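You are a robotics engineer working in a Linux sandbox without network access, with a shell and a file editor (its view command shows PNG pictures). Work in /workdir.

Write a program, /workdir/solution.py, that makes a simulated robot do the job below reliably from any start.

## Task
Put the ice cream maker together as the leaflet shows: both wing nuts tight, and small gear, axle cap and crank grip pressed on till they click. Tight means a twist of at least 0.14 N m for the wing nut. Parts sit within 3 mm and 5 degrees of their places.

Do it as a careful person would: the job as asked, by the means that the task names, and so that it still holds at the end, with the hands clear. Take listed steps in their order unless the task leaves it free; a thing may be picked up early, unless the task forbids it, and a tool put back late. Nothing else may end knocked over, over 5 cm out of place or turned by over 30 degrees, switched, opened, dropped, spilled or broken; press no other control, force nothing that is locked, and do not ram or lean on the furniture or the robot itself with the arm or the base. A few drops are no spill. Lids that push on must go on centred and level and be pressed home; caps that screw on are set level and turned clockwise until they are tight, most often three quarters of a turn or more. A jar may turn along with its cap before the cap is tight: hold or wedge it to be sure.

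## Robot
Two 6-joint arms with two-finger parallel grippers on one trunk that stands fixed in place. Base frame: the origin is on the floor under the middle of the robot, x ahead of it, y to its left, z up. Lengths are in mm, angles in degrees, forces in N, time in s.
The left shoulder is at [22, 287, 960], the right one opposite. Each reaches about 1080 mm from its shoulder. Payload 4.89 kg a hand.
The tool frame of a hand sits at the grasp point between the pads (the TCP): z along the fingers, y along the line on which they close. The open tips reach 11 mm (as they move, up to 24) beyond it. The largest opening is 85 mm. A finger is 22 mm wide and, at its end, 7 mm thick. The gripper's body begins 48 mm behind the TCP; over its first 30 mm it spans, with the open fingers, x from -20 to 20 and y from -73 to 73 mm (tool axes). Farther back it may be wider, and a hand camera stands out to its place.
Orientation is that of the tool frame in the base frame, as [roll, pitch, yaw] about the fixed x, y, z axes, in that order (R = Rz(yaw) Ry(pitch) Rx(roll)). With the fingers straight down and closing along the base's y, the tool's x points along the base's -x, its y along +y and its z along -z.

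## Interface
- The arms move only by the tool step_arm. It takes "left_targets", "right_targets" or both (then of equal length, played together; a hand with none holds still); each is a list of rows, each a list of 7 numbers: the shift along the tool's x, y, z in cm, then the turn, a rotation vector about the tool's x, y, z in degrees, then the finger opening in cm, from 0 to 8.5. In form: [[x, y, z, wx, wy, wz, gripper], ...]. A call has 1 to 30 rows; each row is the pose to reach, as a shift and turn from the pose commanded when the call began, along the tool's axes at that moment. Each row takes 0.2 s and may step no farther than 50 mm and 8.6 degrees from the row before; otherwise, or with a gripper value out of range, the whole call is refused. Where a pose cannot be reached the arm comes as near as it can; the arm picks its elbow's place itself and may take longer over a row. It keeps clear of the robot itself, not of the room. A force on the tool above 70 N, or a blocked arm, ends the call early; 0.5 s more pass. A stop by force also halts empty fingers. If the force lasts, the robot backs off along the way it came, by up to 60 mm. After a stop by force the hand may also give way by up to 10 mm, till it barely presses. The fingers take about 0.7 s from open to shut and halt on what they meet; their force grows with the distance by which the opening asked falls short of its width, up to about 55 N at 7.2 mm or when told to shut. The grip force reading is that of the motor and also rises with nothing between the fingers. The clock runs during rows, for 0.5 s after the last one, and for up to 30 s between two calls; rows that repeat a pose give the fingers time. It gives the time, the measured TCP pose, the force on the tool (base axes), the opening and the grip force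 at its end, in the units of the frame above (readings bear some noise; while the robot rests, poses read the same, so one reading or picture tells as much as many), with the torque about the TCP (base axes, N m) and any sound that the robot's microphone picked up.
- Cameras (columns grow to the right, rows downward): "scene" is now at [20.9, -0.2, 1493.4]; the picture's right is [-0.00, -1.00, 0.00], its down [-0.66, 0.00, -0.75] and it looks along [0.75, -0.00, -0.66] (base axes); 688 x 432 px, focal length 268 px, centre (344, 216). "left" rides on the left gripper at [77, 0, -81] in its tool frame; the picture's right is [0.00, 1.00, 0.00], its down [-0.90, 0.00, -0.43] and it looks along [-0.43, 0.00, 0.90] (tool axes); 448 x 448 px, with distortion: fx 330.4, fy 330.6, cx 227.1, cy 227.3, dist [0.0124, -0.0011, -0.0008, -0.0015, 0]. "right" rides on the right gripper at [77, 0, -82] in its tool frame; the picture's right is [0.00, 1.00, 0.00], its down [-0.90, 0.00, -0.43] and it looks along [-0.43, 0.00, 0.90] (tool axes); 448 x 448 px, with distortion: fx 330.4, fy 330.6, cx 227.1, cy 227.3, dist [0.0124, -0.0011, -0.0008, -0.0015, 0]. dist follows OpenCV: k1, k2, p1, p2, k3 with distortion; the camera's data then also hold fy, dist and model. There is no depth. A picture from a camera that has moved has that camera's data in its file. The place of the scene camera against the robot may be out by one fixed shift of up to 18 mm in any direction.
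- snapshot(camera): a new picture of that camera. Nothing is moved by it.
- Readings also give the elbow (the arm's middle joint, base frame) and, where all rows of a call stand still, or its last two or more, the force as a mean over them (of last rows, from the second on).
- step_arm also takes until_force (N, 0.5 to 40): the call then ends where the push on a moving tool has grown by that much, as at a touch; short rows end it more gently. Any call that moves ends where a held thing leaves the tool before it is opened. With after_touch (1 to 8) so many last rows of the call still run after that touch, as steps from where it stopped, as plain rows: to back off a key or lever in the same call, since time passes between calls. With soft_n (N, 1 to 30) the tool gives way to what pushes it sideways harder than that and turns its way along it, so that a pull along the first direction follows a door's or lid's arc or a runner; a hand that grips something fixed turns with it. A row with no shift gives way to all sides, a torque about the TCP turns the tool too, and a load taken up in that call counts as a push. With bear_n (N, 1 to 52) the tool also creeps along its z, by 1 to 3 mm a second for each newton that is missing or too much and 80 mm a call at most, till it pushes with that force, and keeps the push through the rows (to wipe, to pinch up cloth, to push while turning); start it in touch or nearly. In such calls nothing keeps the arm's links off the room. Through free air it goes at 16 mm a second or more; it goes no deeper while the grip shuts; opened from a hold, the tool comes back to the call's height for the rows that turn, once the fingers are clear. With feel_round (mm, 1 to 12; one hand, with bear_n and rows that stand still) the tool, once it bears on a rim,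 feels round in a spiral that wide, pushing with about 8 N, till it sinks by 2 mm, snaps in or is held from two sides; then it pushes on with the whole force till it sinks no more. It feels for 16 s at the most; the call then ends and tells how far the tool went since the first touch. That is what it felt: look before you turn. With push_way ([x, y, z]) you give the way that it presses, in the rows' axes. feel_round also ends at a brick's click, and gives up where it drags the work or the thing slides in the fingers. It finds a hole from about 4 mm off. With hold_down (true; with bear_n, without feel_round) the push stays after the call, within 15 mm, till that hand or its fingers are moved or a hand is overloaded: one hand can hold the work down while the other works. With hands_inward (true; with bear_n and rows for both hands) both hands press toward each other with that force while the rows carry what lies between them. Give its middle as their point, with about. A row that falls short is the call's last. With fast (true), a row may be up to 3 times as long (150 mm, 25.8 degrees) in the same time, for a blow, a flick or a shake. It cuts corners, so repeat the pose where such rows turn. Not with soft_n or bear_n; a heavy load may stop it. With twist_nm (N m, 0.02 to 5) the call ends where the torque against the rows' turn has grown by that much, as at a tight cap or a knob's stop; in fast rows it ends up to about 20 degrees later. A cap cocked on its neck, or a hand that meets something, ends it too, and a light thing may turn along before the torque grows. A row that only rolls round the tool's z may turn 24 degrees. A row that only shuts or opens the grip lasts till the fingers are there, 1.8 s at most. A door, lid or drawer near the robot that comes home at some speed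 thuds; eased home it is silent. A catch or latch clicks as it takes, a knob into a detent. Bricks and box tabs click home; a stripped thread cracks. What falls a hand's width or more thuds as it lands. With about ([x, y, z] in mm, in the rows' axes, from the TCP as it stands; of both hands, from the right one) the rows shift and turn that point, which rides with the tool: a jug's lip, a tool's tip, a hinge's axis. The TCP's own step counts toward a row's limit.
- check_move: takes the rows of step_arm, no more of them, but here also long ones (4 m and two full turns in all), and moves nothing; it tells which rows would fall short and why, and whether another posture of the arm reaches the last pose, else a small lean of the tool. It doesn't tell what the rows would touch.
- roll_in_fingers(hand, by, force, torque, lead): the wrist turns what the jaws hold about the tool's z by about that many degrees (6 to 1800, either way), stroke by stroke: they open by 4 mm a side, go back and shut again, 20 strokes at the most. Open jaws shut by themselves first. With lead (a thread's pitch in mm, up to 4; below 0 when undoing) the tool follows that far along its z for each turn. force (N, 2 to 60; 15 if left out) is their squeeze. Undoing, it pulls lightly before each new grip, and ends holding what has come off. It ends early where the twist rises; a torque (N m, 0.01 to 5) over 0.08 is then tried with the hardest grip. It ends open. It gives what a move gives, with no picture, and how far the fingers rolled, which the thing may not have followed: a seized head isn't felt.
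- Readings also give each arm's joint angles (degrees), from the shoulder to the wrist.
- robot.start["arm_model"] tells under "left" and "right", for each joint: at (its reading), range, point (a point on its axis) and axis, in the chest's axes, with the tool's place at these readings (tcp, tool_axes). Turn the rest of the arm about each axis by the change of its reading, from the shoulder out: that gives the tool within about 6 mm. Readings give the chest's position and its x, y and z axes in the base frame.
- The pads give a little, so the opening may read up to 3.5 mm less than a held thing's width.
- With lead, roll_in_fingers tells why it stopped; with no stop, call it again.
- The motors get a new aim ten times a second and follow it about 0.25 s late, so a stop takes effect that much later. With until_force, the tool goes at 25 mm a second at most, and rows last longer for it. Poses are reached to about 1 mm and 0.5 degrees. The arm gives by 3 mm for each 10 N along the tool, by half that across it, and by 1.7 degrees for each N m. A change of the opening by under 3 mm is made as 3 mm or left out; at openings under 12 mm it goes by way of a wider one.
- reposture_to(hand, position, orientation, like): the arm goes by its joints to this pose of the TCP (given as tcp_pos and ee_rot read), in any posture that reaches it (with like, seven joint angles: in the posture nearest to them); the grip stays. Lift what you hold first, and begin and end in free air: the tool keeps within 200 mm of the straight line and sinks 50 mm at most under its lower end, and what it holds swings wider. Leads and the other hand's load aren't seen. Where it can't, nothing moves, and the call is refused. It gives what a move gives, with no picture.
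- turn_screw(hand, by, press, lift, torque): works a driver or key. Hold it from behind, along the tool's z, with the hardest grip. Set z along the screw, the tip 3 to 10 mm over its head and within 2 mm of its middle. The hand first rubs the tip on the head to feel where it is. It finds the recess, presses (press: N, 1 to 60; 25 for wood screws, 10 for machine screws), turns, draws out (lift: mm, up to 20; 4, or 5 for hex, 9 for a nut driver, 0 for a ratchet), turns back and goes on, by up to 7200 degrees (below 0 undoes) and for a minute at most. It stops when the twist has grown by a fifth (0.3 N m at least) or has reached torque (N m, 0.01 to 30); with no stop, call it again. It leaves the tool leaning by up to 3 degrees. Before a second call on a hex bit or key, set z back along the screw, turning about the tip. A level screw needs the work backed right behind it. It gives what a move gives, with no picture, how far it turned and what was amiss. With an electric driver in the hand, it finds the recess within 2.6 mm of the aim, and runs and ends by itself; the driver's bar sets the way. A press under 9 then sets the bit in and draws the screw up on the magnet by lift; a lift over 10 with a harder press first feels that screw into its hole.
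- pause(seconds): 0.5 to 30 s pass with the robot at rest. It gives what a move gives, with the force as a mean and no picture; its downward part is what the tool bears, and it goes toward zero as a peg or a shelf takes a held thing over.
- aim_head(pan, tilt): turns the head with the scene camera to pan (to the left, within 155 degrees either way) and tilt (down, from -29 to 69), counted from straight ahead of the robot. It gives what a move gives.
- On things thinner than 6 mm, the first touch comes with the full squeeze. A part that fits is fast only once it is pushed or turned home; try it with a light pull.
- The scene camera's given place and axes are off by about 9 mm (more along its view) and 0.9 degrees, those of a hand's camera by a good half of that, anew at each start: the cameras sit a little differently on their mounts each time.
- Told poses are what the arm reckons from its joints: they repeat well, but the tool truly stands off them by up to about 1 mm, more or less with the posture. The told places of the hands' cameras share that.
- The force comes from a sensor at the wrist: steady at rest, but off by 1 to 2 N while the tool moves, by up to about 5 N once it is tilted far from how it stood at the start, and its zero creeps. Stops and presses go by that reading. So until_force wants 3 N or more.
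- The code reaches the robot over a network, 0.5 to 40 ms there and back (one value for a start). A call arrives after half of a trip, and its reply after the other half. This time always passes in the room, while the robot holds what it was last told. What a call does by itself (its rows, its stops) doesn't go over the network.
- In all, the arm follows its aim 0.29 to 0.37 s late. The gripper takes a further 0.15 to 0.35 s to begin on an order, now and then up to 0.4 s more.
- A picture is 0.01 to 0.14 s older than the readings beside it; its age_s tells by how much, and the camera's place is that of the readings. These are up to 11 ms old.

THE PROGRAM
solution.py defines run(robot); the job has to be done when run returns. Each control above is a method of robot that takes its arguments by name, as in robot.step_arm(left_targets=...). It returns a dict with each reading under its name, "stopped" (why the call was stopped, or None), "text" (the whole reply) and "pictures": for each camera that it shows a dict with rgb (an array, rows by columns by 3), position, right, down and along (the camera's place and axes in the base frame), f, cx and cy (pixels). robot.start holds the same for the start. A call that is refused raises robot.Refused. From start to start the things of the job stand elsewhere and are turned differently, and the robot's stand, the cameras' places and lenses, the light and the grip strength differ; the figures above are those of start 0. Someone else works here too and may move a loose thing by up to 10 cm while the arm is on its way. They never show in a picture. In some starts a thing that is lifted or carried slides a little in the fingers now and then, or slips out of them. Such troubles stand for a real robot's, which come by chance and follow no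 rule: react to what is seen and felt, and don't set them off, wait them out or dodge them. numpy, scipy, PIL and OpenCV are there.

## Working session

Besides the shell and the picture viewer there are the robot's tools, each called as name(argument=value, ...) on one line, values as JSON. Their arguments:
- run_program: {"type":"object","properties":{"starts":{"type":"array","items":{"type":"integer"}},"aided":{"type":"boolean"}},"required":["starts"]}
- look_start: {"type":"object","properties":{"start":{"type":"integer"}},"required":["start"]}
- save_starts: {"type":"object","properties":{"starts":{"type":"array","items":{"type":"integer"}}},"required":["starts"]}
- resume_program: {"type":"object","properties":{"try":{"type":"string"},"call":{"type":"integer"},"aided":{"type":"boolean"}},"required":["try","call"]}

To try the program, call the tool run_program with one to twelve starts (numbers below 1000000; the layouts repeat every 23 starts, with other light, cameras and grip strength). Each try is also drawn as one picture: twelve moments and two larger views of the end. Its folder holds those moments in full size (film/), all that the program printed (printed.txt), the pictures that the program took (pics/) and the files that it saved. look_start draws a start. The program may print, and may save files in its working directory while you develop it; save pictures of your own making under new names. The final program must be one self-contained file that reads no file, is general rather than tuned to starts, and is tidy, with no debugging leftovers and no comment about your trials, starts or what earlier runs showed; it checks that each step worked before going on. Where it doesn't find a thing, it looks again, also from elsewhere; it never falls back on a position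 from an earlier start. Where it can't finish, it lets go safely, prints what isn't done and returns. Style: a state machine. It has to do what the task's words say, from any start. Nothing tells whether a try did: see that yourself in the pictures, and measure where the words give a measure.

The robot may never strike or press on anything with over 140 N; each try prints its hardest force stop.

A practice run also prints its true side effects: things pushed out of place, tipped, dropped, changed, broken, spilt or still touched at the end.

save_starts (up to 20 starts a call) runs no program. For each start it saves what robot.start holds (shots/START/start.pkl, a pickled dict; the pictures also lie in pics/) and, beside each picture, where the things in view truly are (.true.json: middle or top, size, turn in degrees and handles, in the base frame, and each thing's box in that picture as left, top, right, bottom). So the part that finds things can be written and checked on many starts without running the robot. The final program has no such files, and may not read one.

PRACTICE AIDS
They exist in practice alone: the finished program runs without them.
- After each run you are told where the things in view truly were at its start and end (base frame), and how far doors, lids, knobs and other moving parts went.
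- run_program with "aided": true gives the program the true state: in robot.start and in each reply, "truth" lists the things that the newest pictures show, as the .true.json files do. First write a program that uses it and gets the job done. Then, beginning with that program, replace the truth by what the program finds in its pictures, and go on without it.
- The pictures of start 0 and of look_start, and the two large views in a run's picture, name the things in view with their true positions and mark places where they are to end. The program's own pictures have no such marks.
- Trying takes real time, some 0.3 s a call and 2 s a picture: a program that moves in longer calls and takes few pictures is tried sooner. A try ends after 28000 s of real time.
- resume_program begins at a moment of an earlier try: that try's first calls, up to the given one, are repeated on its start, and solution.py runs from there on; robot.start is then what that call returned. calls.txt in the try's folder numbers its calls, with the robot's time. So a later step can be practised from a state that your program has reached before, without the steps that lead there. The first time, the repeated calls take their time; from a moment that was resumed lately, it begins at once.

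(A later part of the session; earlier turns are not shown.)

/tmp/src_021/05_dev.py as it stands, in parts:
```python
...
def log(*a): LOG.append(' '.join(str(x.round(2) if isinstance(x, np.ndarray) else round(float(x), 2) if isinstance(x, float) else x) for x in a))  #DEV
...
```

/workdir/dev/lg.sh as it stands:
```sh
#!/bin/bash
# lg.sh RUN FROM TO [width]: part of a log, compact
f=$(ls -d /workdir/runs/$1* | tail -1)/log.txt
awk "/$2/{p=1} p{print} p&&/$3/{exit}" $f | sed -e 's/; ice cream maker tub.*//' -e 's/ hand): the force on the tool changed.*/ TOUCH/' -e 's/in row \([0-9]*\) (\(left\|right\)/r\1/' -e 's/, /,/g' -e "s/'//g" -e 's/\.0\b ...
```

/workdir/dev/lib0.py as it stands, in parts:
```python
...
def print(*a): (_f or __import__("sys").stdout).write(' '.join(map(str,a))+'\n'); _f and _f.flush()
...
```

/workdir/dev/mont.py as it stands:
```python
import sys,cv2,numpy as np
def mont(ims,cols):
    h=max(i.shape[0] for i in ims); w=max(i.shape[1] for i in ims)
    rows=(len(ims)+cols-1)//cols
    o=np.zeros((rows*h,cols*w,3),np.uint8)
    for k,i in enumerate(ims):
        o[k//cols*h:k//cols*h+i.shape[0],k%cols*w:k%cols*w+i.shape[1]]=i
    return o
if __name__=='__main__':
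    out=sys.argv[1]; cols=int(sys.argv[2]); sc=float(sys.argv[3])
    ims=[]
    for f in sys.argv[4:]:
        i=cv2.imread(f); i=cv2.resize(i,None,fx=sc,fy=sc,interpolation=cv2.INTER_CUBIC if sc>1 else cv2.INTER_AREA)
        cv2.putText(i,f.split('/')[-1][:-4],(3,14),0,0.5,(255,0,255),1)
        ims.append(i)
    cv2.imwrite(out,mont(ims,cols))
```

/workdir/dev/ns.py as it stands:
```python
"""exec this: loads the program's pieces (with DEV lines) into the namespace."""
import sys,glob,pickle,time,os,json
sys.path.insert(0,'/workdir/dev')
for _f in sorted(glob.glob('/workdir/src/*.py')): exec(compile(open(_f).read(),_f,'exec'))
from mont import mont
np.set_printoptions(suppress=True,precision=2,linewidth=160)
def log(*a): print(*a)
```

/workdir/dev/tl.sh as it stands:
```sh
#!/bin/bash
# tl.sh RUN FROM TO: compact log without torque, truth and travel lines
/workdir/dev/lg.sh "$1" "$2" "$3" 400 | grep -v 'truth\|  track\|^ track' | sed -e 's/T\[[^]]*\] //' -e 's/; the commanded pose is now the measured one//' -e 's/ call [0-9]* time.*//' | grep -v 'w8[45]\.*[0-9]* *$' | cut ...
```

View /tmp/n.png

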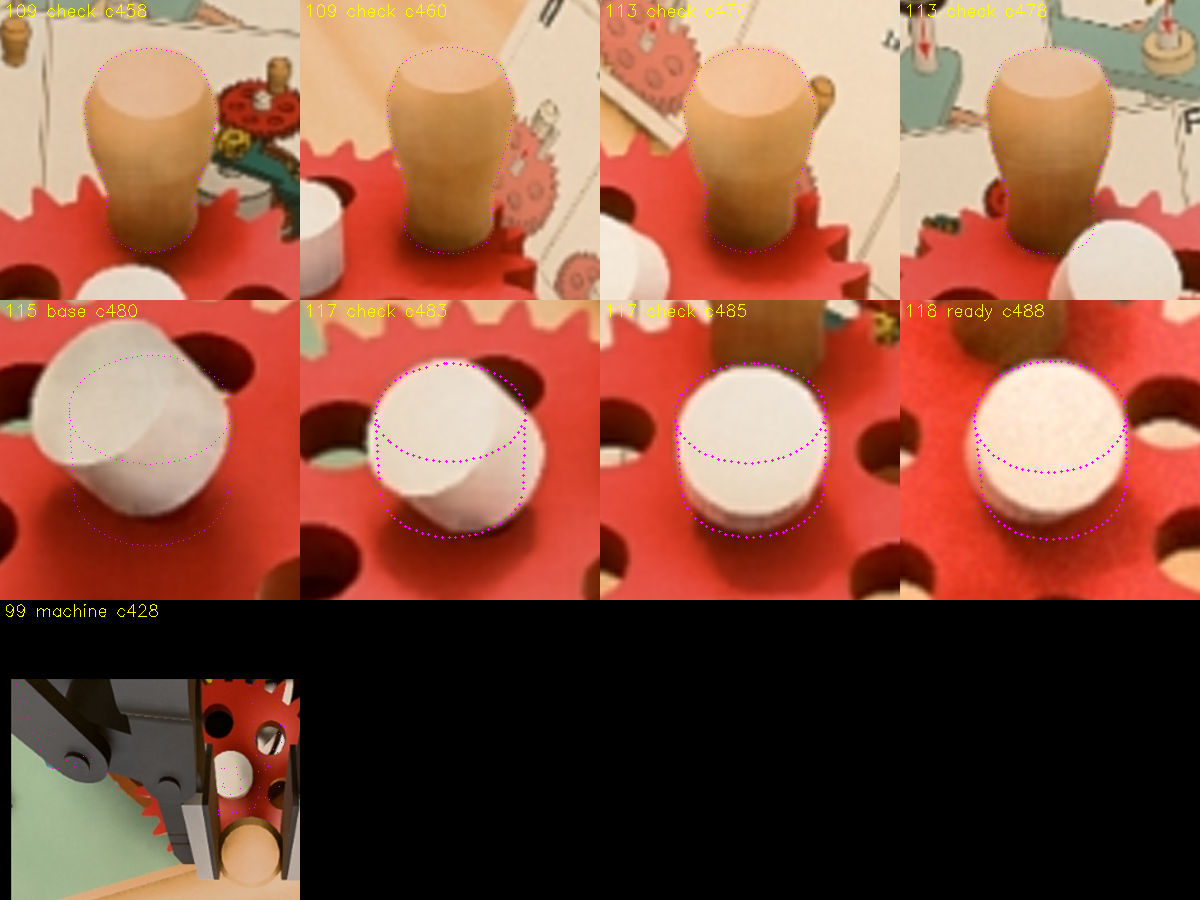

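```bash
cd /workdir && cat > dev/drops.py <<'EOF'
import sys,glob,re
for run in sorted(glob.glob('/workdir/runs/%s*/log.txt'%sys.argv[1])):
    L=open(run).read().splitlines()
    for i,l in enumerate(L):
        if l.startswith('!!') and ('left the tool' in l or 'not in the hand' in l):
            j=max(k for k in range(i) if L[k].startswith('plan '))
            st=[x for x in L[:i] if x.startswith('==')][-1]
            print(run.split('/')[-2][-3:],st.split(' call')[0],'|',re.sub(r'.*roll','roll',L[j])[:70])
            for x in [x for x in L[j:i] if x.startswith('    . ')][-3:]:
                x=re.sub(r'T\[.*?\] ','',x); x=re.sub(r'; the comm.*?one','',x); print('    ',x[6:150].replace(', ',','))
            nx=[k for k in range(i,len(L)) if L[k].startswith(('look ','check '))][:1]
            for k in nx: print('     ->',L[k][:60],L[k+1][10:].split('; ice')[0][:150])
EOF
python3 dev/drops.py 025
```

```text
115 == pick right wing nut | roll -0 12.88 left w 32.0 lean 48.0 to [ 704.1 -102.4  761.5] tilt 24.
     213 [491.4] l n3 {'until_force': 7.5} p[950.4,96.1,777.2] F[-1.2,1.0,3.3] w43.7  
     214 [492.5] l n2  p[950.9,95.7,776.7] F[-0.5,1.7,5.7] w43.7  
     215 [494.3] l n2  p[949.7,94.6,774.1] F[-1.9,0.6,3.7] w9.2  
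     -> look 0.82 [981.2  82.1 756.5] tilt 89.8 yaw -150.8 #54 wing nut [977.0, 90.0, 757.0] yaw -151.0 tilt 90 z [745.0, 768.0]
115 == line_up flanged bush | roll 0 2.43 left w 24 lean 8.02 to None
     316 [755.5] l n4 {'until_force': 15} p[802.5,339.9,805.6] F[-0.5,0.2,-0.7] w23.9  
     317 [756.5] l n1  p[802.2,339.8,825.6] F[-0.9,0.3,-0.6] w23.9  
     318 [758.6] l n15  p[874.4,75.7,927.1] F[-0.9,-0.5,-0.6] w0.0 in row 7 (left hand): the held thing left the tool 
     -> look 0.92 [875.1 161.4 758.8] tilt 0.0 yaw -0.5 #77 flanged bush [875.0, 161.0, 767.0] yaw -98.0 tilt 0 z [759.0, 776.0]
115 == line_up crank wheel | roll -0 1.33 right w 7.8 lean 15.96 to None
     420 [951.4] r n4 {'until_force': 15} p[703.2,-218.3,810.4] F[0.3,0.5,-1.0] w8.0  
     421 [953.4] r n5  p[703.2,-218.0,930.8] F[0.0,0.5,-1.2] w8.0  
     422 [955.4] r n18  p[773.0,-176.7,943.8] F[-0.3,-0.4,0.1] w0.0 in row 8 (right hand): the held thing left the tool ['heard: thud']
     -> look 0.93 [ 790.1 -203.7  759.5] tilt 0.3 yaw -5.5 #109 crank wheel [789.0, -204.0, 774.0] yaw 85.0 tilt 0 z [759.0, 789.0]
115 == pick crank wheel | roll 0 1.63 right w 7.8 lean 16.33 to None
     435 [991.8] r n15  p[801.3,-215.7,855.6] F[0.0,-0.1,0.8] w18.5  
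     437 [995.2] r n13 {'until_force': 4.5} p[816.4,-208.4,798.3] F[-0.3,-0.3,1.0] w18.5  
     438 [996.7] r n2  p[816.4,-208.4,798.3] F[-0.3,-0.2,0.9] w0.0  
     -> look 0.92 [ 790.  -204.1  759.1] tilt 0.2 yaw 174.7 #115 crank wheel [789.0, -204.0, 774.0] yaw 85.0 tilt 0 z [759.0, 789.0]
117 == line_up cream can | roll -0 1.18 left w 4.5 lean 32.11 to None
     41 [90.2] l n4 {'until_force': 15} p[881.3,75.0,857.8] F[-0.2,1.5,-2.8] w5.2  
     42 [92.0] l n5  p[881.1,74.7,978.2] F[-0.4,1.5,-2.7] w5.2  
     43 [93.6] l n10  p[851.1,-105.4,1022.2] F[-0.3,2.0,-1.6] w0.0 in row 6 (left hand): the held thing left the tool 
     -> check 0.21 off [ 1.42 -0.76 10.22] tilt 0.71 yaw 104.67 #3 cream can [947.0, 30.0, 798.0] yaw -127.0 tilt 0 z [759.0, 837.0]
117 == line_up gear bridge | roll 2 1.23 right w 9.4 lean 28.27 to None
     139 [293.8] r n2  p[896.7,-356.4,808.4] F[-0.9,0.7,1.4] w10.0  
     140 [295.3] r n4 {'until_force': 15} p[896.4,-356.4,821.6] F[-0.6,1.5,-0.8] w10.0  
     141 [296.7] r n2  p[896.4,-355.3,862.8] F[-0.9,1.1,1.5] w0.0 in row 2 (right hand): the held thing left the tool 
     -> look 0.86 [ 950.2 -348.1  765.8] tilt 4.7 yaw -167.8 #39 gear bridge [930.0, -354.0, 787.0] yaw 102.0 tilt 5 z [759.0, 814.0]
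118 == line_up dasher | roll 0 1.36 right w 9.6 lean 23.95 to None
     65 [134.0] r n4 {'until_force': 15} p[773.6,112.9,896.9] F[0.0,-0.1,-1.6] w10.0  
     66 [135.4] r n3  p[773.9,113.5,962.2] F[0.0,-0.5,-1.4] w10.0  
     67 [136.7] r n11  p[847.7,26.9,1016.3] F[-0.1,0.2,-0.6] w0.0 in row 4 (right hand): the held thing left the tool 
     -> look 0.76 [812.4  93.  763.4] tilt 89.7 yaw 102.3 #14 dasher [872.0, 91.0, 764.0] yaw -91.0 tilt 90 z [759.0, 769.0]
120 == line_up can cover | roll 0 1.79 left w 23.6 lean 15.97 to None
     87 [176.8] l n2  p[878.1,338.5,798.2] F[1.2,-0.1,0.4] w23.5  
     88 [178.2] l n4 {'until_force': 15} p[878.1,338.4,812.0] F[1.2,-0.4,-0.3] w23.5  
     89 [179.8] l n16  p[892.3,189.7,884.5] F[1.2,-0.1,0.5] w0.0 in row 4 (left hand): the held thing left the tool 
     -> look 0.87 [888.3 276.  759.1] tilt 0.0 yaw 7.8 #24 can cover [888.0, 275.0, 770.0] yaw -108.0 tilt 0 z [759.0, 780.0]
124 == line_up flanged bush | roll 0 2.36 left w 24 lean 15.96 to None
     286 [659.5] l n4 {'until_force': 15} p[769.8,268.6,808.1] F[-0.4,0.5,-1.0] w21.8  
     287 [660.5] l n1  p[769.8,268.7,828.3] F[0.2,1.1,-1.6] w21.8  
     288 [662.5] l n22  p[825.6,156.3,885.4] F[0.1,0.9,-1.1] w0.0 in row 7 (left hand): the held thing left the tool 
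     -> look 0.95 [807.6 196.9 759.6] tilt 0.0 yaw 4.2 #65 flanged bush [807.0, 197.0, 767.0] yaw 179.0 tilt 0 z [759.0, 776.0]
124 == line_up crank grip | roll 5 2.15 right w 22.6 lean 45.96 to None
     441 [947.5] r n4 {'until_force': 15} p[715.8,-338.5,800.1] F[-1.3,-0.7,-0.7] w22.2  
     442 [948.7] r n2  p[715.4,-338.4,840.5] F[-0.8,-1.0,-0.5] w22.2  
     443 [951.6] r n24  p[912.5,-189.5,890.8] F[-0.2,-1.0,-0.2] w0.0 in row 12 (right hand): the held thing left the tool 
     -> look 0.78 [ 884.6 -357.2  768. ] tilt 84.9 yaw -147.8 #120 crank grip [875.0, -342.0, 770.0] yaw -147.0 tilt 85 z [753.0, 787.0]
126 == line_up flanged bush | roll 0 2.5 left w 24 lean 8.03 to None
     297 [685.0] l n4 {'until_force': 15} p[925.6,334.8,806.4] F[-0.3,-0.3,-0.2] w24.1  
     298 [686.1] l n1  p[925.5,334.8,826.3] F[-0.1,-0.2,-0.4] w24.1  
     299 [689.0] l n14  p[924.4,125.3,953.6] F[-0.6,0.1,0.0] w0.0 in row 6 (left hand): the held thing left the tool ['heard: thud']
     -> look 0.92 [938.4 201.3 758.8] tilt 0.0 yaw -0.3 #65 flanged bush [938.0, 202.0, 767.0] yaw -139.0 tilt 0 z [759.0, 776.0]
126 == pick flanged bush | roll -0 2.54 left w 24 lean 8.0 to None
     316 [727.9] l n18  p[934.8,207.7,851.5] F[-0.3,-0.2,0.6] w35.4  
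     318 [731.5] l n14 {'until_force': 4.5} p[939.2,200.3,792.3] F[-0.4,0.0,1.2] w35.4  
     319 [733.2] l n2  p[939.2,200.3,792.3] F[-0.3,-0.1,0.9] w0.0  
     -> look 0.81 [939.4 273.2 770.8] tilt 90.2 yaw 179.1 #76 flanged bush [940.0, 282.0, 770.0] yaw -180.0 tilt 90 z [754.0, 786.0]
129 == line_up crank wheel | roll 0 1.19 left w 7.8 lean 16.01 to None
     363 [776.1] l n4 {'until_force': 15} p[664.1,-165.7,811.1] F[-0.8,1.0,-1.1] w8.1  
     364 [777.1] l n1  p[664.2,-164.9,830.7] F[0.0,1.1,-1.0] w8.1  
     365 [779.2] l n18  p[730.8,-121.2,865.5] F[-0.6,0.9,-0.1] w0.0 in row 7 (left hand): the held thing left the tool 
     -> look 0.8 [ 736.2 -145.4  758.8] tilt 0.0 yaw -177.8 #80 crank wheel [737.0, -146.0, 774.0] yaw 92.0 tilt 0 z [759.0, 789.0]
130 == set_down right wing nut | roll 17 9.22 left w 9.2 lean 14.55 to [754.2 163.  761.4] tilt 24.0 ya
     313 [715.6] l n4 {'until_force': 15} p[686.2,422.6,801.8] F[1.3,-0.6,0.2] w9.1  
     314 [717.2] l n3  p[686.3,422.4,867.1] F[1.3,-1.0,0.5] w9.1  
     315 [719.5] l n24  p[725.8,334.1,843.0] F[0.2,0.1,0.3] w0.0 in row 9 (left hand): the held thing left the tool 
     -> look 0.89 [724.7 377.5 768.8] tilt 121.3 yaw -164.7 #82 wing nut [890.0, 174.0, 885.0] yaw 46.0 tilt 0 z [876.0, 894.0]; wing nut [724.0, 385.0, 765.0] yaw -165.0 tilt 121 z [754.0, 776.0]
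130 == pick right wing nut | roll -0 2.53 left w 14 lean 16.01 to None
     372 [897.5] l n9  p[769.2,46.7,843.4] F[1.6,-0.6,1.0] w25.2  
     374 [901.1] l n14 {'until_force': 4.5} p[755.4,38.1,785.6] F[1.5,-0.9,1.1] w25.2  
     375 [902.6] l n2  p[755.6,37.6,785.8] F[1.2,-0.9,1.1] w0.0  
     -> look 0.86 [742.3  92.9 758.5] tilt 0.0 yaw 64.4 #98 wing nut [890.0, 174.0, 885.0] yaw 46.0 tilt 0 z [876.0, 894.0]; wing nut [743.0, 93.0, 768.0] yaw 63.0 tilt 0 z [759.0, 777.0]
136 == pick flanged bush | roll 0 2.53 left w 24 lean 15.96 to None
     297 [685.2] l n13 {'until_force': 4.5} p[784.1,306.0,794.1] F[-0.1,1.1,0.1] w35.1  
     298 [686.2] l n2  p[785.3,306.9,794.2] F[-0.2,0.6,-0.1] w35.1  
     299 [687.9] l n2  p[785.3,306.9,794.2] F[-0.3,0.8,-0.2] w0.0  
     -> look 0.95 [757.3 386.2 759.4] tilt 0.0 yaw 2.9 #68 flanged bush [757.0, 387.0, 767.0] yaw -53.0 tilt 0 z [759.0, 776.0]
```

```bash
cd /workdir && dev/tl.sh 025_start115 'heard: thud' 'plan .*left\|== line_up' 150 | head -50; S=300 python3 dev/notes.py 025_start115 109 110 115 116
```

```text
 . 422 [955.4] r n18 p[773,-176.7,943.8] F[-0.3,-0.4,0.1] w0 r8 hand): the held thing left the tool [heard: thud]
!! TROUBLE Trouble(the move was cut short: stopped r8 hand): the held thing left the tool)
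== recover crank wheel
 . 423 [956.9] r n2 p[773,-176.8,943.8] F[-0.3,-0.3,0.2] w18.9 
 . 424 [959.4] r n5 {uf15} p[775.3,-171.6,983.3] F[-0.2,0.1,0] w18.9 
== choose crank wheel
== seek crank wheel
 offer wheel 0.89 0.63 [ 791. -202. 767.] [ 790.1 -204. 759.1] tilt 0.1 yaw 174.5 #105
 offer wheel 0.33 0.09 [ 833. -232. 773.] [ 811.8 -216.1 758.9] tilt 7 yaw 3.2 #106
 offer wheel 0.89 0.63 [ 791. -202. 767.] [ 790.1 -204. 759.1] tilt 0.1 yaw 174.5 #107
 offer wheel 0.28 0.08 [ 815. -156. 767.] [ 800.6 -173.8 757.8] tilt 3.3 yaw 32.3 #108
found wheel 0.89 [ 790.1 -204. 774.1] tilt 0.1 yaw 174.5 roll -0
== look crank wheel
look 0.93 [ 790.1 -203.7 759.5] tilt 0.3 yaw -5.5 #109
== plan crank wheel
plan [ 790. -203.8 774.5] tilt 0.3 yaw -5.5 roll 0 1.63 right w 7.8 lean 16.33 to None
== pick crank wheel
 . 435 [991.8] r n15 p[801.3,-215.7,855.6] F[0,-0.1,0.8] w18.5 
ready 0.64 of 0.64 [-0.1 -0.2 0. ] tilt 0 yaw 0.1 #110
 . 437 [995.2] r n13 {uf4.5} p[816.4,-208.4,798.3] F[-0.3,-0.3,1] w18.5 
 . 438 [996.7] r n2 p[816.4,-208.4,798.3] F[-0.3,-0.2,0.9] w0 
!! TROUBLE Trouble(the part is not in the hand)
== recover crank wheel
 . 439 [998.4] r n2 p[816.4,-208.4,798.3] F[-0.3,-0.4,1.1] w18.9 
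 . 440 [1000.9] r n6 {uf15} p[806,-213.4,837.1] F[0.1,-0.3,0.6] w18.9 
== choose crank wheel
== seek crank wheel
 . 441 [1002.2] r n2 p[806,-213.3,877.1] F[0.1,-0.4,0.8] w18.9 
 offer wheel 0.85 0.62 [ 792. -203. 767.] [ 789.9 -204. 759.1] tilt 0.3 yaw 174.6 #111
 offer wheel 0.23 0.08 [ 746. -227. 767.] [ 765. -219.9 758.6] tilt 0 yaw 121.1 #112
 offer wheel 0.85 0.62 [ 792. -203. 767.] [ 789.9 -204. 759.1] tilt 0.3 yaw 174.6 #113
 offer wheel 0.28 0.11 [ 806. -153. 767.] [ 798.2 -174.9 759.8] tilt 6.4 yaw 71.7 #114
found wheel 0.85 [ 789.8 -204. 774.1] tilt 0.3 yaw 174.6 roll -0
== look crank wheel
look 0.92 [ 790. -204.1 759.1] tilt 0.2 yaw 174.7 #115
== plan crank wheel
plan [ 789.9 -204.1 774.1] tilt 0.2 yaw 174.7 roll -0 1.3 right w 7.8 lean 15.76 to None
== pick crank wheel
 . 452 [1031.1] r n8 p[777.2,-192.5,855.5] F[0.3,0,0.3] w18.5 
ready 0.68 of 0.67 [0.2 0.1 0. ] tilt 0.1 yaw -0.1 #116
 . 454 [1034.7] r n14 {uf4.5} p[762.7,-199.8,797.8] F[0.4,0,0.4] w18.5 
 . 455 [1036.4] r n2 p[762.6,-199.8,797.8] F[0.3,-0.1,0.2] w8 
 . 456 [1037.8] r n4 {uf15} p[762.8,-199.6,811.7] F[0.2,0.5,-0.8] w8 
== line_up crank wheel
 . 457 [1040] r n6 p[762.6,-199.8,961.7] F[-0.2,0.1,-1.1] w8 
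 . 458 [1045.3] r n19 p[892.3,-90.6,965.3] F[0,0.2,0] w8 
 . 459 [1048.9] r n10 p[923.5,-51.8,952.5] F[0.2,-0.7,0.5] w8 
held 0.46 slip [ 0.47 -0.79 -0. ] moved [-0.03 0.89 -0.23] [0.47 0.28 0.11] [896.1 -48.2 913.4] tilt 0.7 yaw -0.6 #117
machine 0.46 [838.7 -47.5 758.6] tilt 0 yaw -0.7 #118
 base bridge 0.54 [ 0. -0.4 108.4] tilt 0.1 yaw -0.3 #119
```

View /tmp/n.png

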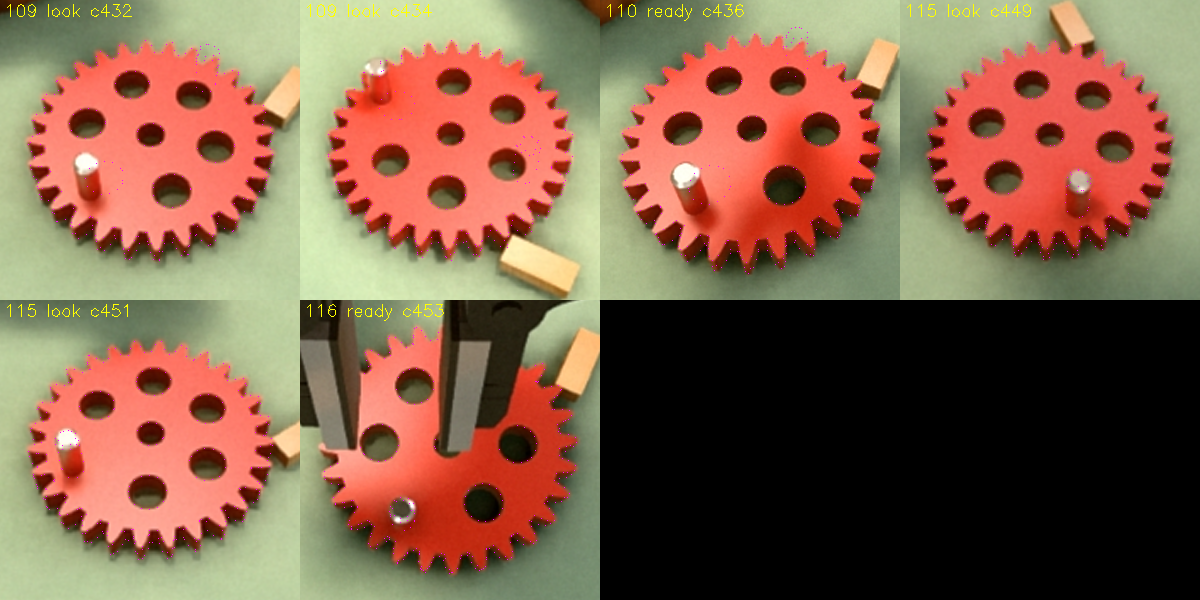

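```bash
cd /workdir && grep -n -E '^(==|!!|machine)' runs/025_start123/log.txt | awk -F: '{ $1=""; print}' | grep -E '!!|machine|screw|insert' | cut -c1-75 | awk '/machine/{printf "%s | ", $2" "$3$4" "$5" "$6" y"$(NF-1); next} {print "\n"$0}' | cut -c1-260 | head -70
```

```text
0.44 [889.748.7 758.7] tilt y-0.1 | 
 == insert cream can call 43 time 92.7
0.25 [889.349.1 758.7] tilt y0.3 | 0.25 [889.349.1 758.7] tilt y0.3 | TROUBLE Trouble('themachine is not yit | 0.41 [889.548.5 758.7] tilt y-0.0 | 
 == insert cream can call 63 time 134.9
0.28 [889.249.1 758.7] tilt y0.3 | 0.48 [889.748.9 758.6] tilt y0.3 | 0.53 [889.949.1 758.7] tilt y0.2 | 
 == insert dasher call 86 time 180.6
0.48 [890.148.8 758.8] tilt y-0.4 | 0.48 [889.649.2 758.5] tilt y0.1 | 0.41 [890.149.3 758.6] tilt y0.1 | 
 == insert can cover call 109 time 227.1
0.47 [889.749.3 758.6] tilt y0.1 | 0.39 [889.250.2 758.8] tilt y0.2 | 
 == insert gear bridge call 135 time 286.2
0.55 [890.50.3 758.9] tilt y0.7 | 0.36 [889.949.3 758.6] tilt y0.2 | 0.41 [890.248.8 758.7] tilt y0.5 | 
 == insert left wing nut call 184 time 387.3

 == screw left wing nut call 189 time 395.4
0.4 [890.249.3 758.7] tilt y1.0 | 0.39 [888.949.7 758.6] tilt y1.2 | 0.34 [889.749.6 758.7] tilt y0.6 | 
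 == insert right wing nut call 277 time 622.9

 == screw right wing nut call 282 time 631.6
0.43 [889.450.9 758.9] tilt y1.3 | 0.54 [901.51.9 759. ] y-12.3 | 0.42 [901.551.1 758.7] tilt y-12.5 | 
 == insert flanged bush call 352 time 795.2
0.37 [900.951.6 758.5] tilt y-12.3 | 0.38 [901.451.2 758.7] tilt y-12.3 | 
 == insert wheel spacer call 373 time 834.1
0.34 [900.951. 758.5] tilt y-12.6 | 0.49 [900.552.2 758.8] tilt y-12.2 | 
 == insert small gear call 395 time 876.1
0.48 [900.652. 758.9] tilt y-12.1 | 0.48 [901.552.3 759. ] y-12.0 | 
 !! TROUBLE Trouble('the part has moved')

 !! TROUBLE Trouble('the part is not where it was')
0.12 [900.951.7 758.8] tilt y-13.0 | 0.12 [900.951.7 758.8] tilt y-13.0 | TROUBLE Trouble('themachine is not yit | 0.25 [901.850.6 758.7] tilt y-12.0 | 0.25 [901.850.6 758.7] tilt y-12.0 | TROUBLE Trouble('themachine is not yit | 0.18 [901.651.8 758.8] tilt y-
```

```bash
cd /workdir && grep -n -B22 -A8 'is caught' runs/025_start117/log.txt | sed -e 's/T\[[^]]*\] //' -e 's/, /,/g' | cut -c1-170
```

```text
230-    . 146 [306.9] r n16  p[851.1,-297.0,963.1] F[0.2,0.2,0.6] w85.2  
231-    . 148 [309.8] r n11  p[772.4,-424.4,906.6] F[0.1,0.7,-0.8] w85.2  
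232-  offer bridge 0.85 0.57 [ 934. -352.  773.] [ 949.7 -348.2  766.4] tilt 4.7 yaw -167.8 #35
233-  offer bridge 0.31 0.17 [ 942. -240.  773.] [ 966.6 -272.7  752.9] tilt 7.1 yaw 179.6 #36
234-  offer bridge 0.85 0.57 [ 932. -350.  773.] [ 949.7 -348.2  766.4] tilt 4.7 yaw -167.8 #37
235-  offer bridge 0.3 0.17 [ 940. -238.  773.] [ 932.9 -268.2  772.7] tilt 5.0 yaw 11.8 #38
236-found bridge 0.85 [ 929.6 -354.1  786.5] tilt 4.7 yaw -167.8 roll 2
237-== look gear bridge call 149 time 309.8
238-    . 150 [328.5] r n6  p[852.8,-388.2,971.3] F[-0.4,0.1,-0.1] w85.2  
239-    . 152 [331.9] r n13  p[882.8,-284.4,971.1] F[-0.2,0.1,0.4] w85.2  
240-look 0.86 [ 950.2 -348.1  765.8] tilt 4.7 yaw -167.8 #39
241-    truth gear bridge [930.0,-354.0,787.0] yaw 102.0 tilt 5 z [759.0,814.0]; ice cream maker tub [889.0,-101.0,824.0] yaw -90.0 tilt 0 z [759.0,889.0]
242-== plan gear bridge call 153 time 331.9
243-plan [ 930.1 -353.9  785.9] tilt 4.7 yaw -167.8 roll 2 1.88 right w 28 lean 19.77 to None
244-== pick gear bridge call 153 time 331.9
245-    . 154 [340.8] r n18  p[931.6,-283.8,870.6] F[-0.6,0.7,1.0] w39.2  
246-    . 155 [342.7] r n6  p[938.6,-283.2,846.8] F[-1.1,1.2,1.4] w39.2  
247-ready 0.52 of 0.58 [0.7 0.3 0.1] tilt 0.2 yaw 0.1 #40
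248-    truth gear bridge [930.0,-354.0,787.0] yaw 102.0 tilt 5 z [759.0,814.0]; ice cream maker tub [889.0,-101.0,824.0] yaw -90.0 tilt 0 z [759.0,889.0]
249-    . 157 [346.0] r n13 {'until_force': 4.5} p[940.5,-303.7,790.7] F[-0.3,1.0,1.1] w39.2  
250-    . 158 [347.5] r n2  p[940.5,-303.7,790.8] F[-1.0,0.3,1.3] w28.0  
251-    . 159 [349.3] r n4 {'until_force': 15} p[940.4,-303.6,804.7] F[-0.7,0.8,0.7] w0.0 in row 4 (right hand): the held thing left the tool; the commanded pose is now t
252:!! TROUBLE Trouble('the part is caught')
253-== recover gear bridge call 159 time 349.3
254-    . 160 [351.2] r n2  p[940.4,-303.6,804.7] F[-0.6,1.0,0.6] w38.8  
255-    . 161 [353.7] r n6 {'until_force': 15} p[938.5,-290.4,842.5] F[-0.4,1.1,0.4] w38.8  
256-== choose gear bridge call 161 time 353.7
257-== seek gear bridge call 161 time 353.7
258-    . 162 [356.1] r n8  p[905.7,-401.3,979.3] F[-0.1,0.9,0.2] w85.2  
259-    . 164 [360.1] r n16  p[849.9,-297.0,963.9] F[-0.1,0.0,0.3] w85.2  
260-    . 166 [363.1] r n11  p[772.3,-424.7,906.7] F[0.1,0.5,-0.8] w85.2  
```

```bash
cd /workdir && dev/lg.sh 025_start123 '== screw right' '== choose' 150 | grep -v truth | tail -42; dev/tl.sh 025_start117 'is caught' '== insert' 150 | grep -v offer | tail -22
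```

```text
stroke 6 angle 95.55 twist 0
 . 303 [692.2] r n9 p[890.4,-22.3,906.8] F[-1.1,0.5,0.7] T[-0.06,-0.17,0] w44 
 . 304 [695.8] r n9 {twist_nm: 0.1} p[889.9,-22.4,905.9] F[-3.4,-1.4,2.5] T[0.09,-0.19,0.04] w17.2 
stroke 7 angle 95.23 twist 0
 . 305 [698.5] r n9 p[889.9,-22.1,906.6] F[-1.9,-0.2,1.5] T[0.04,-0.25,-0.01] w44 
 . 306 [702.3] r n9 {twist_nm: 0.1} p[890,-22.1,906] F[-3.1,-0.3,0.3] T[-0.05,-0.2,0.02] w17.2 
stroke 8 angle 95.2 twist 0
 . 307 [705.2] r n9 p[890.1,-22.1,906.2] F[-1.3,0.1,0.8] T[-0.01,-0.19,-0.01] w44.4 
 . 308 [708.8] r n9 {twist_nm: 0.1} p[889.6,-21.7,905.9] F[-3.1,-1.6,1.5] T[0.04,-0.25,0.03] w17.7 
stroke 9 angle 95.11 twist 0
 . 309 [711.6] r n9 p[890.2,-21.8,906.3] F[-2.4,0.2,1.5] T[0,-0.32,-0.01] w44.4 
 . 310 [718] r n22 {twist_nm: 0.1} p[890.1,-21.6,906.4] F[-3.9,-0.4,0.8] T[0.02,-0.13,0.02] w17.7 
stroke 10 angle 95.25 twist 0
 . 311 [721] r n9 p[890.6,-22.1,906.3] F[-1.7,-0.3,0.8] T[0.06,-0.25,-0.02] w43.5 
 . 312 [729.2] r n22 {twist_nm: 0.1} p[889.6,-21.6,906.1] F[-4.4,-0.7,1] T[0.04,-0.2,0.02] w16.8 
stroke 11 angle 95.35 twist 0
 . 313 [732.2] r n9 p[890.1,-21.8,906.1] F[-1.1,0,1.2] T[0.02,-0.15,-0.01] w44 
 . 314 [736.5] r n21 {twist_nm: 0.1} p[890.1,-21.9,906.4] F[-1.7,0,0.6] T[0.03,-0.24,-0.02] w16.8 r13 hand): the torque grew by the amount asked; the 
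 . 315 [737.5] r n2 p[890.7,-21.8,906.6] F[-1.6,-0.2,1.5] T[0.07,-0.36,0.05] w18 
 . 316 [739.2] r n2 p[889.8,-22.5,907] F[-1.6,0.2,1.3] T[-0.01,-0.24,0] w15.1 
 . 317 [740.8] r n2 p[890.3,-22.6,906.8] F[-1.8,-0.2,1] T[0.06,-0.25,-0.01] w16.8 
 . 318 [741.8] r n2 p[890.7,-22,907.2] F[-1.5,-0.6,1.5] T[0.11,-0.21,0] w16.8 
 . 319 [742.8] r n2 p[890.3,-21.7,906.9] F[-2.2,0.4,0.9] T[0.05,-0.26,0] w16.8 
 . 320 [743.8] r n2 p[889.9,-21.8,906.8] F[-2.6,1.1,1.2] T[0.02,-0.2,0.04] w17.7 
 . 321 [745.9] r n2 p[890,-21.9,907.3] F[-4.9,-1.2,0.5] T[0.08,-0.22,0.12] w13.3 
 . 322 [746.6] r n2 p[890.8,-21.9,906.8] F[-2.4,-0.2,0.7] T[0.04,-0.35,-0.01] w18 r2 hand): the held thing left the tool; the commanded pose is now th
 . 323 [747.6] r n2 p[890.7,-22,906.9] F[-1.3,0,0.9] T[0.01,-0.17,-0.01] w18 
 . 324 [748.6] r n2 p[890.6,-22,906.6] F[-1.7,-0.3,1.3] T[0.06,-0.25,0] w18 
 . 325 [749.6] r n2 p[890.5,-22.1,906.8] F[-2.1,0,0.7] T[0.03,-0.3,-0.02] w18 
 . 326 [750.6] r n2 p[890.8,-22.4,907.5] F[-2.2,0.1,1.1] T[0,-0.29,-0.02] w18 
 . 327 [752.1] r n2 p[890.7,-22.6,907.3] F[-1.7,0.2,0.9] T[-0.09,-0.19,0.16] w18.9 
 . 328 [753.1] r n6 {twist_nm: 0.1} p[890.5,-22.5,907.4] F[-0.7,-0.2,1.2] T[0.05,-0.18,0.15] w18.4 r3 hand): the torque grew by the amount asked; the 
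 . 329 [754.1] r n2 p[890.3,-22.5,907.4] F[-1.9,0.6,0.6] T[-0.1,-0.23,0.28] w19.2 
stroke 12 angle 54.51 twist 0.29
 . 330 [755.5] r n2 p[890.3,-22.6,907.5] F[-1.5,0,0.3] T[0.03,-0.23,0] w44 
 . 331 [756.9] r n4 p[890.2,-22.6,942.4] F[-1.6,-0.3,0.3] T[0.08,-0.24,-0.01] w44 
== check right wing nut call 331 time 756.9
 . 332 [758.7] r n5 p[851.2,-12.2,978.4] F[-2.1,-1.4,1] T[0.23,-0.24,0.08] w85.2 
 . 334 [761.6] r n11 p[861.9,-51.4,977.8] F[-1.9,0.7,0.8] T[-0.11,-0.27,-0.11] w85.2 
machine 0.54 [901. 51.9 759. ] tilt 0 yaw -12.3 #63
check 0.6 off [ 0.23 -0.03 0.33] tilt 0.81 yaw -169.29 #64
== choose right wing nut call 335 time 761.6
 . 160 [351.2] r n2 p[940.4,-303.6,804.7] F[-0.6,1,0.6] w38.8 
 . 161 [353.7] r n6 {uf15} p[938.5,-290.4,842.5] F[-0.4,1.1,0.4] w38.8 
== choose gear bridge
== seek gear bridge
found bridge 0.84 [ 928. -352.7 786.6] tilt 4.9 yaw -166.5 roll 2
== look gear bridge
look 0.85 [ 948.7 -346.6 765.5] tilt 4.7 yaw -166.7 #45
== plan gear bridge
plan [ 928.6 -352.9 785.6] tilt 4.7 yaw -166.7 roll 2 1.87 right w 9.4 lean 21.42 to None
== pick gear bridge
 . 172 [394.7] r n20 p[906.6,-336.6,865.1] F[-0.1,0.4,1.3] w20.8 
ready 0.56 of 0.57 [ 0.6 -0. 0. ] tilt 0.3 yaw 0.1 #46
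 . 174 [398.3] r n14 {uf4.5} p[896.4,-356.4,809.2] F[-0.3,1.2,1.2] w20.8 
 . 175 [399.7] r n2 p[896.4,-356.4,809.2] F[-1,0.9,1.6] w10 
 . 176 [401.2] r n4 {uf15} p[896.1,-356.7,823.2] F[0.1,1.5,-0.7] w10 
== line_up gear bridge
 . 177 [402.5] r n2 p[896,-356.8,863.2] F[-0.4,1.6,-0.8] w10 
 . 178 [406.8] r n18 p[938.6,-192.1,975.5] F[0.3,-0.8,-2.5] w10 
 . 179 [410.8] r n17 p[943.7,-105.4,938.4] F[0.8,-0.3,-1.7] w10 
held 0.49 slip [-0.4 0.34 0. ] moved [ 0.12 -0.49 0.15] [-0.3 -0.39 0.13] [ 890. -101.2 896.7] tilt 0.7 yaw 0.6 #47
machine 0.39 [ 890.2 -101. 758.8] tilt 0 yaw 0 #48
== insert gear bridge
```

```bash
cd /workdir && for r in runs/02[345]_start*; do [ -f $r/log.txt ] || continue; echo -n "$(basename $r) "; awk '/^machine/{m=$0} /^== (screw|choose)/{ if ($0 ~ /nut/) {n=split(m,a," "); printf "%s:%s ", substr($2,1,1), a[n-1]} } /^stroke/{s=$2; t=$6; if (t>0) printf "[st%s tw%s] ", s, t}' $r/log.txt; echo; done
```

```text
023_start4 
024_start4 
025_start115 c:-0.4 s:-0.7 [st12 tw0.26] c:-2.1 c:-2.1 c:-2.1 s:-1.3 [st12 tw0.3] c:-1.7 
025_start117 c:0.5 s:0.2 [st12 tw0.22] c:-4.4 c:-4.4 s:-3.9 [st12 tw0.32] c:-4.3 
025_start118 
025_start120 c:0.4 c:0.4 s:0.3 [st12 tw0.22] c:0.9 s:0.7 [st12 tw0.26] c:-1.0 
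025_start122 s:-0.4 [st12 tw0.26] c:-1.2 c:-1.2 c:-1.2 s:-1.0 [st12 tw0.25] c:-1.4 
025_start123 c:0.7 s:0.5 [st12 tw0.24] c:1.2 c:1.2 c:1.2 s:0.6 [st12 tw0.29] c:-12.3 
025_start124 c:-0.3 s:-0.5 [st12 tw0.24] c:-0.8 c:-0.8 s:-1.0 [st13 tw0.28] c:-1.3 
025_start126 c:-0.3 s:-0.5 [st12 tw0.25] c:-0.6 c:-0.6 s:-0.4 [st13 tw0.28] c:-1.1 
025_start129 c:0.3 c:0.3 s:0.3 [st13 tw0.26] c:-0.6 s:-0.3 [st12 tw0.26] c:0.1 
025_start130 c:0.7 c:0.7 s:0.1 [st13 tw0.33] c:0.3 c:0.3 c:0.3 c:0.3 c:0.3 s:0.2 [st12 tw0.23] c:0.0 
025_start133 
025_start136 c:-0.1 s:-0.5 [st12 tw0.24] c:-0.9 c:-0.9 s:-1.2 [st12 tw0.25] c:-0.6 
```

```bash
cd /workdir && for s in 115 120 124; do dev/lg.sh 025_start$s '== screw right' '== check' 150 | grep -v truth | tail -13 | cut -c1-120; done
```

```text
 . 290 [699.9] r n9 p[836.1,-122.7,906.6] F[-0.4,-0.6,0.6] T[0.08,-0.04,0.01] w44.3 
 . 291 [706.2] r n21 {twist_nm: 0.1} p[835.9,-122.6,906.5] F[0.1,-0.1,0.3] T[0.03,0.03,0.04] w17.6 
stroke 11 angle 94.99 twist 0
 . 292 [709.3] r n9 p[836,-122.6,906.4] F[-0.2,-0.3,0.4] T[0.05,-0.01,0.01] w44.3 
 . 293 [714.7] r n22 {twist_nm: 0.1} p[836.1,-122.7,906.2] F[-1,-0.1,0.1] T[-0.02,-0.05,0.24] w14.7 r22 hand): the torqu
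 . 294 [715.7] r n2 p[836.1,-122.7,906.3] F[-0.1,-0.4,0.7] T[0.06,-0.01,0.01] w17.6 r2 hand): the held thing left the to
 . 295 [716.8] r n2 p[836.1,-122.7,906.2] F[-0.2,0.2,0.4] T[-0.02,-0.02,0.01] w17.6 
 . 296 [718.5] r n2 p[836.7,-122.9,906] F[0.4,-0.4,0.8] T[-0.09,-0.02,0.21] w16.8 
 . 297 [719.6] r n2 p[836.6,-122.9,906] F[0,-0.5,0.4] T[0.02,0.02,0.31] w16.8 
stroke 12 angle 98.29 twist 0.3
 . 298 [721.5] r n2 p[836.6,-122.9,906.1] F[-0.3,0.1,0.2] T[0,-0.02,0] w44.1 
 . 299 [723] r n4 p[836.6,-122.8,941.6] F[0.2,-0.3,-0.1] T[0.04,0.03,0] w44.1 
== check right wing nut call 299 time 723
 . 290 [644.2] r n9 p[839,-121.7,906.8] F[0.3,0.7,0.2] T[-0.09,0.07,0] w44.1 
 . 291 [650.7] r n22 {twist_nm: 0.1} p[838.9,-121.4,906.4] F[-0.3,-2,0.9] T[-0.02,0.12,0.04] w17.2 
stroke 11 angle 95.14 twist 0
 . 292 [653.7] r n9 p[839,-121.1,906.9] F[0.4,0.1,0.7] T[0,0.07,0] w44.3 
 . 293 [658.2] r n21 {twist_nm: 0.1} p[839.1,-121.4,906.4] F[0.2,0,0.7] T[0.01,0.05,0] w17.2 r15 hand): the torque grew 
 . 294 [659.2] r n2 p[839.1,-121.4,906.6] F[0,-0.3,0.2] T[0.04,0.02,0.01] w17.2 
 . 295 [660.9] r n2 p[839.1,-121.4,906.5] F[-0.1,0.1,0.6] T[-0.01,0,0] w20.4 
 . 296 [661.9] r n2 p[839.1,-121.4,906.6] F[0.3,0.9,0.7] T[-0.12,0.07,0.03] w18.1 
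 . 297 [663.5] r n2 p[839.2,-121.3,906.6] F[0.1,0.1,0.3] T[0.04,0,0.26] w16.4 
stroke 12 angle 37.74 twist 0.26
 . 298 [664.8] r n2 p[839.2,-121.3,906.6] F[-0.1,-0.4,0.1] T[0.08,0.01,0.01] w44.1 
 . 299 [666.2] r n4 p[839.1,-121.4,941.5] F[-0.5,-0.2,0] T[0.03,-0.05,0] w44.1 
== check right wing nut call 299 time 666.2
stroke 11 angle 95.05 twist 0
 . 261 [610.7] r n9 p[839,-122,906.9] F[0.4,-1.3,-0.1] T[0.16,0.07,0] w44.5 
 . 262 [616.2] r n22 {twist_nm: 0.1} p[838.7,-121.9,906.8] F[-0.3,-1.5,-0.2] T[0.08,0.04,0] w17.6 
stroke 12 angle 95.05 twist 0
 . 263 [619] r n9 p[839.7,-121.6,907.2] F[-0.1,-0.7,-0.1] T[0.1,-0.01,-0.02] w44.5 
 . 264 [621] r n21 {twist_nm: 0.1} p[839.1,-122.5,906.7] F[0.1,-0.7,0.7] T[0.08,0.02,0.01] w17.6 r5 hand): the torque gr
 . 265 [622] r n2 p[839.1,-122.8,906.8] F[0.1,-1,0.1] T[0.13,0.04,0.02] w17.6 
 . 266 [623.7] r n2 p[839,-122.8,906.8] F[-0.1,-0.9,0] T[0.11,0.03,0.11] w15.6 
 . 267 [624.7] r n2 p[839,-122.8,906.8] F[0.5,-0.4,-0.3] T[0.05,0.06,0.26] w16 
stroke 13 angle -60.05 twist 0.28
 . 268 [626.1] r n2 p[839,-122.8,906.8] F[0.5,-0.7,-0.5] T[0.09,0.06,0.01] w44.5 
 . 269 [627.6] r n4 p[839,-122.8,941.8] F[0.6,-0.9,-0.8] T[0.11,0.08,0] w44.5 
== check right wing nut call 269 time 627.6
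```

```bash
cd /workdir && cat dev/t_why.py dev/ns.py; head -c 1500 dev/t_plan.py; grep -E '^(found|plan|look)' runs/025_start133/log.txt | head -20;  grep -E '^(found|plan|look)' runs/025_start118/log.txt | head -22
```

```text
exec(open('/workdir/dev/ns.py').read()); exec(open('/workdir/dev/data.py').read())
class R: start=pickle.load(open('/workdir/shots/0/start.pkl','rb'))
L=Link(R); arms=[Arm(L,h) for h in('left','right')]
ims=[]
for a in sys.argv[1:]:
    i,k=map(int,a.split(':'))
    board,poses=pickle.load(open(RUNS[i]+'/scene.pkl','rb')); scene=Scene(board)
    for t,p in zip(scene.things,poses): t.pose=p
    if scene.tub.pose[0,0]<0: scene.tub.pose=scene.tub.pose@frame(rotation=turn(UP,180))
    for st in STEPS[:k+1]:
        th=[t for t in scene.things if t.kind.name==st.name and not t.step][0]
        if st is not STEPS[k]: th.pose=scene.tub.pose@frame(st.seat); th.step=True
    sp=Space(scene.relief(th),board); print('==',i,st.title,describe(th),'board',board[:2,3].round())
    for f in GRASPS[th.kind.name]:
        T=(alike(th.pose,th.kind.period)[:,None]@f.poses).reshape(-1,4,4); T=T[np.isfinite(posture_price(T,False))]
        if not len(T): continue
        F,B=finger_points(f.width+SPARE),body_points(f.width+SPARE)
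        g=np.c_[clearance(sp.tight,T,np.vstack([F,finger_points(f.width,1)]))-.8,clearance(sp.wide,T,B)-2,clearance(sp.near,backed(T,30),F)-1,clearance(sp.wide,backed(T,60),B)-4]
        s=np.min([sp.strain(a,T,60) for a in arms],0); ok=np.isfinite(s)
        for tag,m in(('reach',ok),('no-reach',~ok)):
            if m.any():
                j=np.flatnonzero(m)[np.argmax(g[m].min(1))]; print('  w',f.width,tag,m.sum(),'gaps',g[j].round(1),'lean %.0f az %.0f'%(angle_between(T[j,:3,2],-UP),heading(T[j,:3,2])),'q',arms[0].solve(T[j])[0].round())
    H=scene.relief().heights; c=scene.ground.cells(th.middle); p=H[c[0]-45:c[0]+45,c[1]-45:c[1]+45][::-1,::-1]
    im=cv2.resize(cv2.applyColorMap((np.sqrt((p-749).clip(0,130)/130)*255).astype(np.uint8),cv2.COLORMAP_TURBO),(270,270),interpolation=cv2.INTER_NEAREST); cv2.putText(im,a,(5,20),0,.7,(255,255,255),2); ims.append(im)
while len(ims)%4: ims.append(ims[0]*0)
cv2.imwrite('/workdir/dev/m.png',np.vstack([np.hstack(ims[k:k+4]) for k in range(0,len(ims),4)]))
"""exec this: loads the program's pieces (with DEV lines) into the namespace."""
import sys,glob,pickle,time,os,json
sys.path.insert(0,'/workdir/dev')
for _f in sorted(glob.glob('/workdir/src/*.py')): exec(compile(open(_f).read(),_f,'exec'))
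from mont import mont
np.set_printoptions(suppress=True,precision=2,linewidth=160)
def log(*a): print(*a)
exec(open('/workdir/dev/ns.py').read()); exec(open('/workdir/dev/data.py').read())
cv2.setNumThreads(1)
class R: start=pickle.load(open('/workdir/shots/0/start.pkl','rb'))
L=Link(R); arms=[Arm(L,h) for h in('left','right')]
def td(arm,T):
    q=arm.solve(T)[0]; return 'ln%.0f%s el%.0f ro%.0f'%(angle_between(T[:3,2],-UP),'^' if T[2,0]>0 else 'v',q[2],q[5])
for i in map(int,sys.argv[1:]):
    board,poses=pickle.load(open(RUNS[i]+'/scene.pkl','rb')); scene=Scene(board); t0=time.time()
    for t,p in zip(scene.things,poses): t.pose=p
    out=[]
    if scene.tub.pose[0,0]<0: scene.tub.pose=scene.tub.pose@frame(rotation=turn(UP,180))
    for st in STEPS:
        th=[t for t in scene.things if t.kind.name==st.name and not t.step][0]; seat=scene.tub.pose@frame(st.seat)
        goals=alike(seat,0 if st.name=='nut' else th.kind.period); lift=max(HOVER,st.gates[0][1]+20)-st.seat[2]; s='';t1=time.time()
        for k in range(4):
            space=Space(scene.relief(th),board); hop=plan_hop(space,arms,th,goals,lift)
            if not np.isfinite(hop.price): s+=' NONE '+describe(th); break
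            s+=' [%s %.1f w%.0f %s'%(hop.arm.name[0],hop.price,hop.width,td(hop.arm,hop.start@hop.grasp))
            if hop.landing is None:
                P=tool_prices(space,[hop.arm],goals@hop.grasp,hop.width,'build',lift)[0]; s+=' > %s]'%td(hop.arm,goals[np.argmin(P)]@hop.grasp); break
            G=alike(hop.landing[0],th.kind.period); P=tool_prices(space,[hop.arm],G@hop.grasp,hop.width,'leave')found cover 1.08 [896.8 487.1 769.7] tilt 0.1 yaw -4.4 roll 0
found wheel 0.87 [681.6  13.6 774.2] tilt 0.0 yaw -123.4 roll -0
found bridge 0.85 [ 890.2 -190.9  783.4] tilt 4.9 yaw 55.5 roll -2
found dasher 0.82 [725.6 269.9 820.3] tilt 0.1 yaw -180.0 roll -0
found tub 0.8 [840.9  99.8 824.3] tilt 0.1 yaw -179.9 roll -0
found can 0.78 [854.9 264.8 798.1] tilt 0.1 yaw 2.4 roll -0
found cap 1.0 [662.1 -94.7 766.8] tilt 0.0 yaw 0.5 roll 0
found spacer 0.93 [738.7 416.  763.5] tilt 0.0 yaw -0.1 roll 0
found nut 0.9 [678.1 241.6 766. ] tilt 90.0 yaw -58.9 roll 2
found bush 0.89 [737.6 502.  767.4] tilt 0.0 yaw 2.6 roll 0
found grip 0.87 [788.4 -43.3 769.8] tilt 85.9 yaw -132.1 roll 4
found gear 0.86 [ 743.3 -277.7  764.1] tilt 0.0 yaw 14.6 roll 0
look 0.75 [854.9 265.  759. ] tilt 0.0 yaw 1.5 #0
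plan [854.9 265.  798.1] tilt 0.0 yaw 1.5 roll 0 0.59 left w 4.5 lean 15.97 to None
look 0.8 [726.4 270.3 758.5] tilt 0.3 yaw 0.1 #8
plan [726.2 270.1 819. ] tilt 0.3 yaw 0.1 roll 0 1.0 left w 9.6 lean 15.72 to None
look 1.0 [896.8 487.  759.1] tilt 0.1 yaw -3.0 #18
plan [896.8 487.1 769.8] tilt 0.1 yaw -3.0 roll 0 inf left w 23.6 lean 56.0 to None
look 0.99 [896.8 486.9 759.1] tilt 0.1 yaw -3.1 #19
plan [896.8 486.9 769.8] tilt 0.1 yaw -3.1 roll 0 inf left w 23.6 lean 56.0 to None
found cover 1.01 [919.6 240.  769.6] tilt 0.1 yaw -1.2 roll 0
found bridge 0.88 [ 947.1 -343.3  782. ] tilt 5.5 yaw -62.1 roll -4
found wheel 0.88 [ 751.3 -245.8  773.8] tilt 0.0 yaw 150.5 roll -0
found tub 0.76 [890.4 -50.5 824. ] tilt 0.0 yaw -179.8 roll -0
found can 0.71 [919.9 119.9 797.9] tilt 0.1 yaw -2.9 roll 0
found dasher 0.69 [774.5 119.6 820. ] tilt 0.2 yaw 0.0 roll -0
found cap 0.99 [ 730.3 -335.9  766.8] tilt 0.0 yaw -2.4 roll -0
found grip 0.9 [ 763.9 -394.8  769.6] tilt 84.2 yaw -143.2 roll 1
found spacer 0.87 [896.8 345.  763.2] tilt 0.0 yaw 4.8 roll 0
found gear 0.83 [ 888.3 -433.8  763.9] tilt 0.0 yaw 33.1 roll 0
found nut 0.75 [738.1  95.8 765.8] tilt 91.3 yaw -23.5 roll -2
found bush 0.66 [810.2 394.6 761.8] tilt 90.4 yaw -176.3 roll -2
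look 0.69 [920.2 119.7 758.8] tilt 0.0 yaw -6.1 #0
plan [920.2 119.7 797.9] tilt 0.0 yaw -6.1 roll 0 0.95 left w 4.5 lean 24.0 to None
look 0.78 [775.3 119.4 758.6] tilt 0.1 yaw 0.2 #8
plan [775.3 119.5 819.1] tilt 0.1 yaw 0.2 roll 0 1.36 right w 9.6 lean 23.95 to None
found dasher 0.75 [872.8  91.8 763.6] tilt 89.9 yaw 92.6 roll 89
look 0.76 [812.4  93.  763.4] tilt 89.7 yaw 102.3 #14
plan [872.9  91.5 763.8] tilt 89.7 yaw 102.3 roll 89 inf left w 9.6 lean 41.67 to None
look 0.75 [812.3  92.5 763.1] tilt 89.2 yaw 116.0 #15
plan [872.8  91.4 763.9] tilt 89.2 yaw 116.0 roll 88 inf left w 9.6 lean 41.22 to None
look 0.75 [812.4  92.9 763.8] tilt 90.1 yaw 83.4 #16
```

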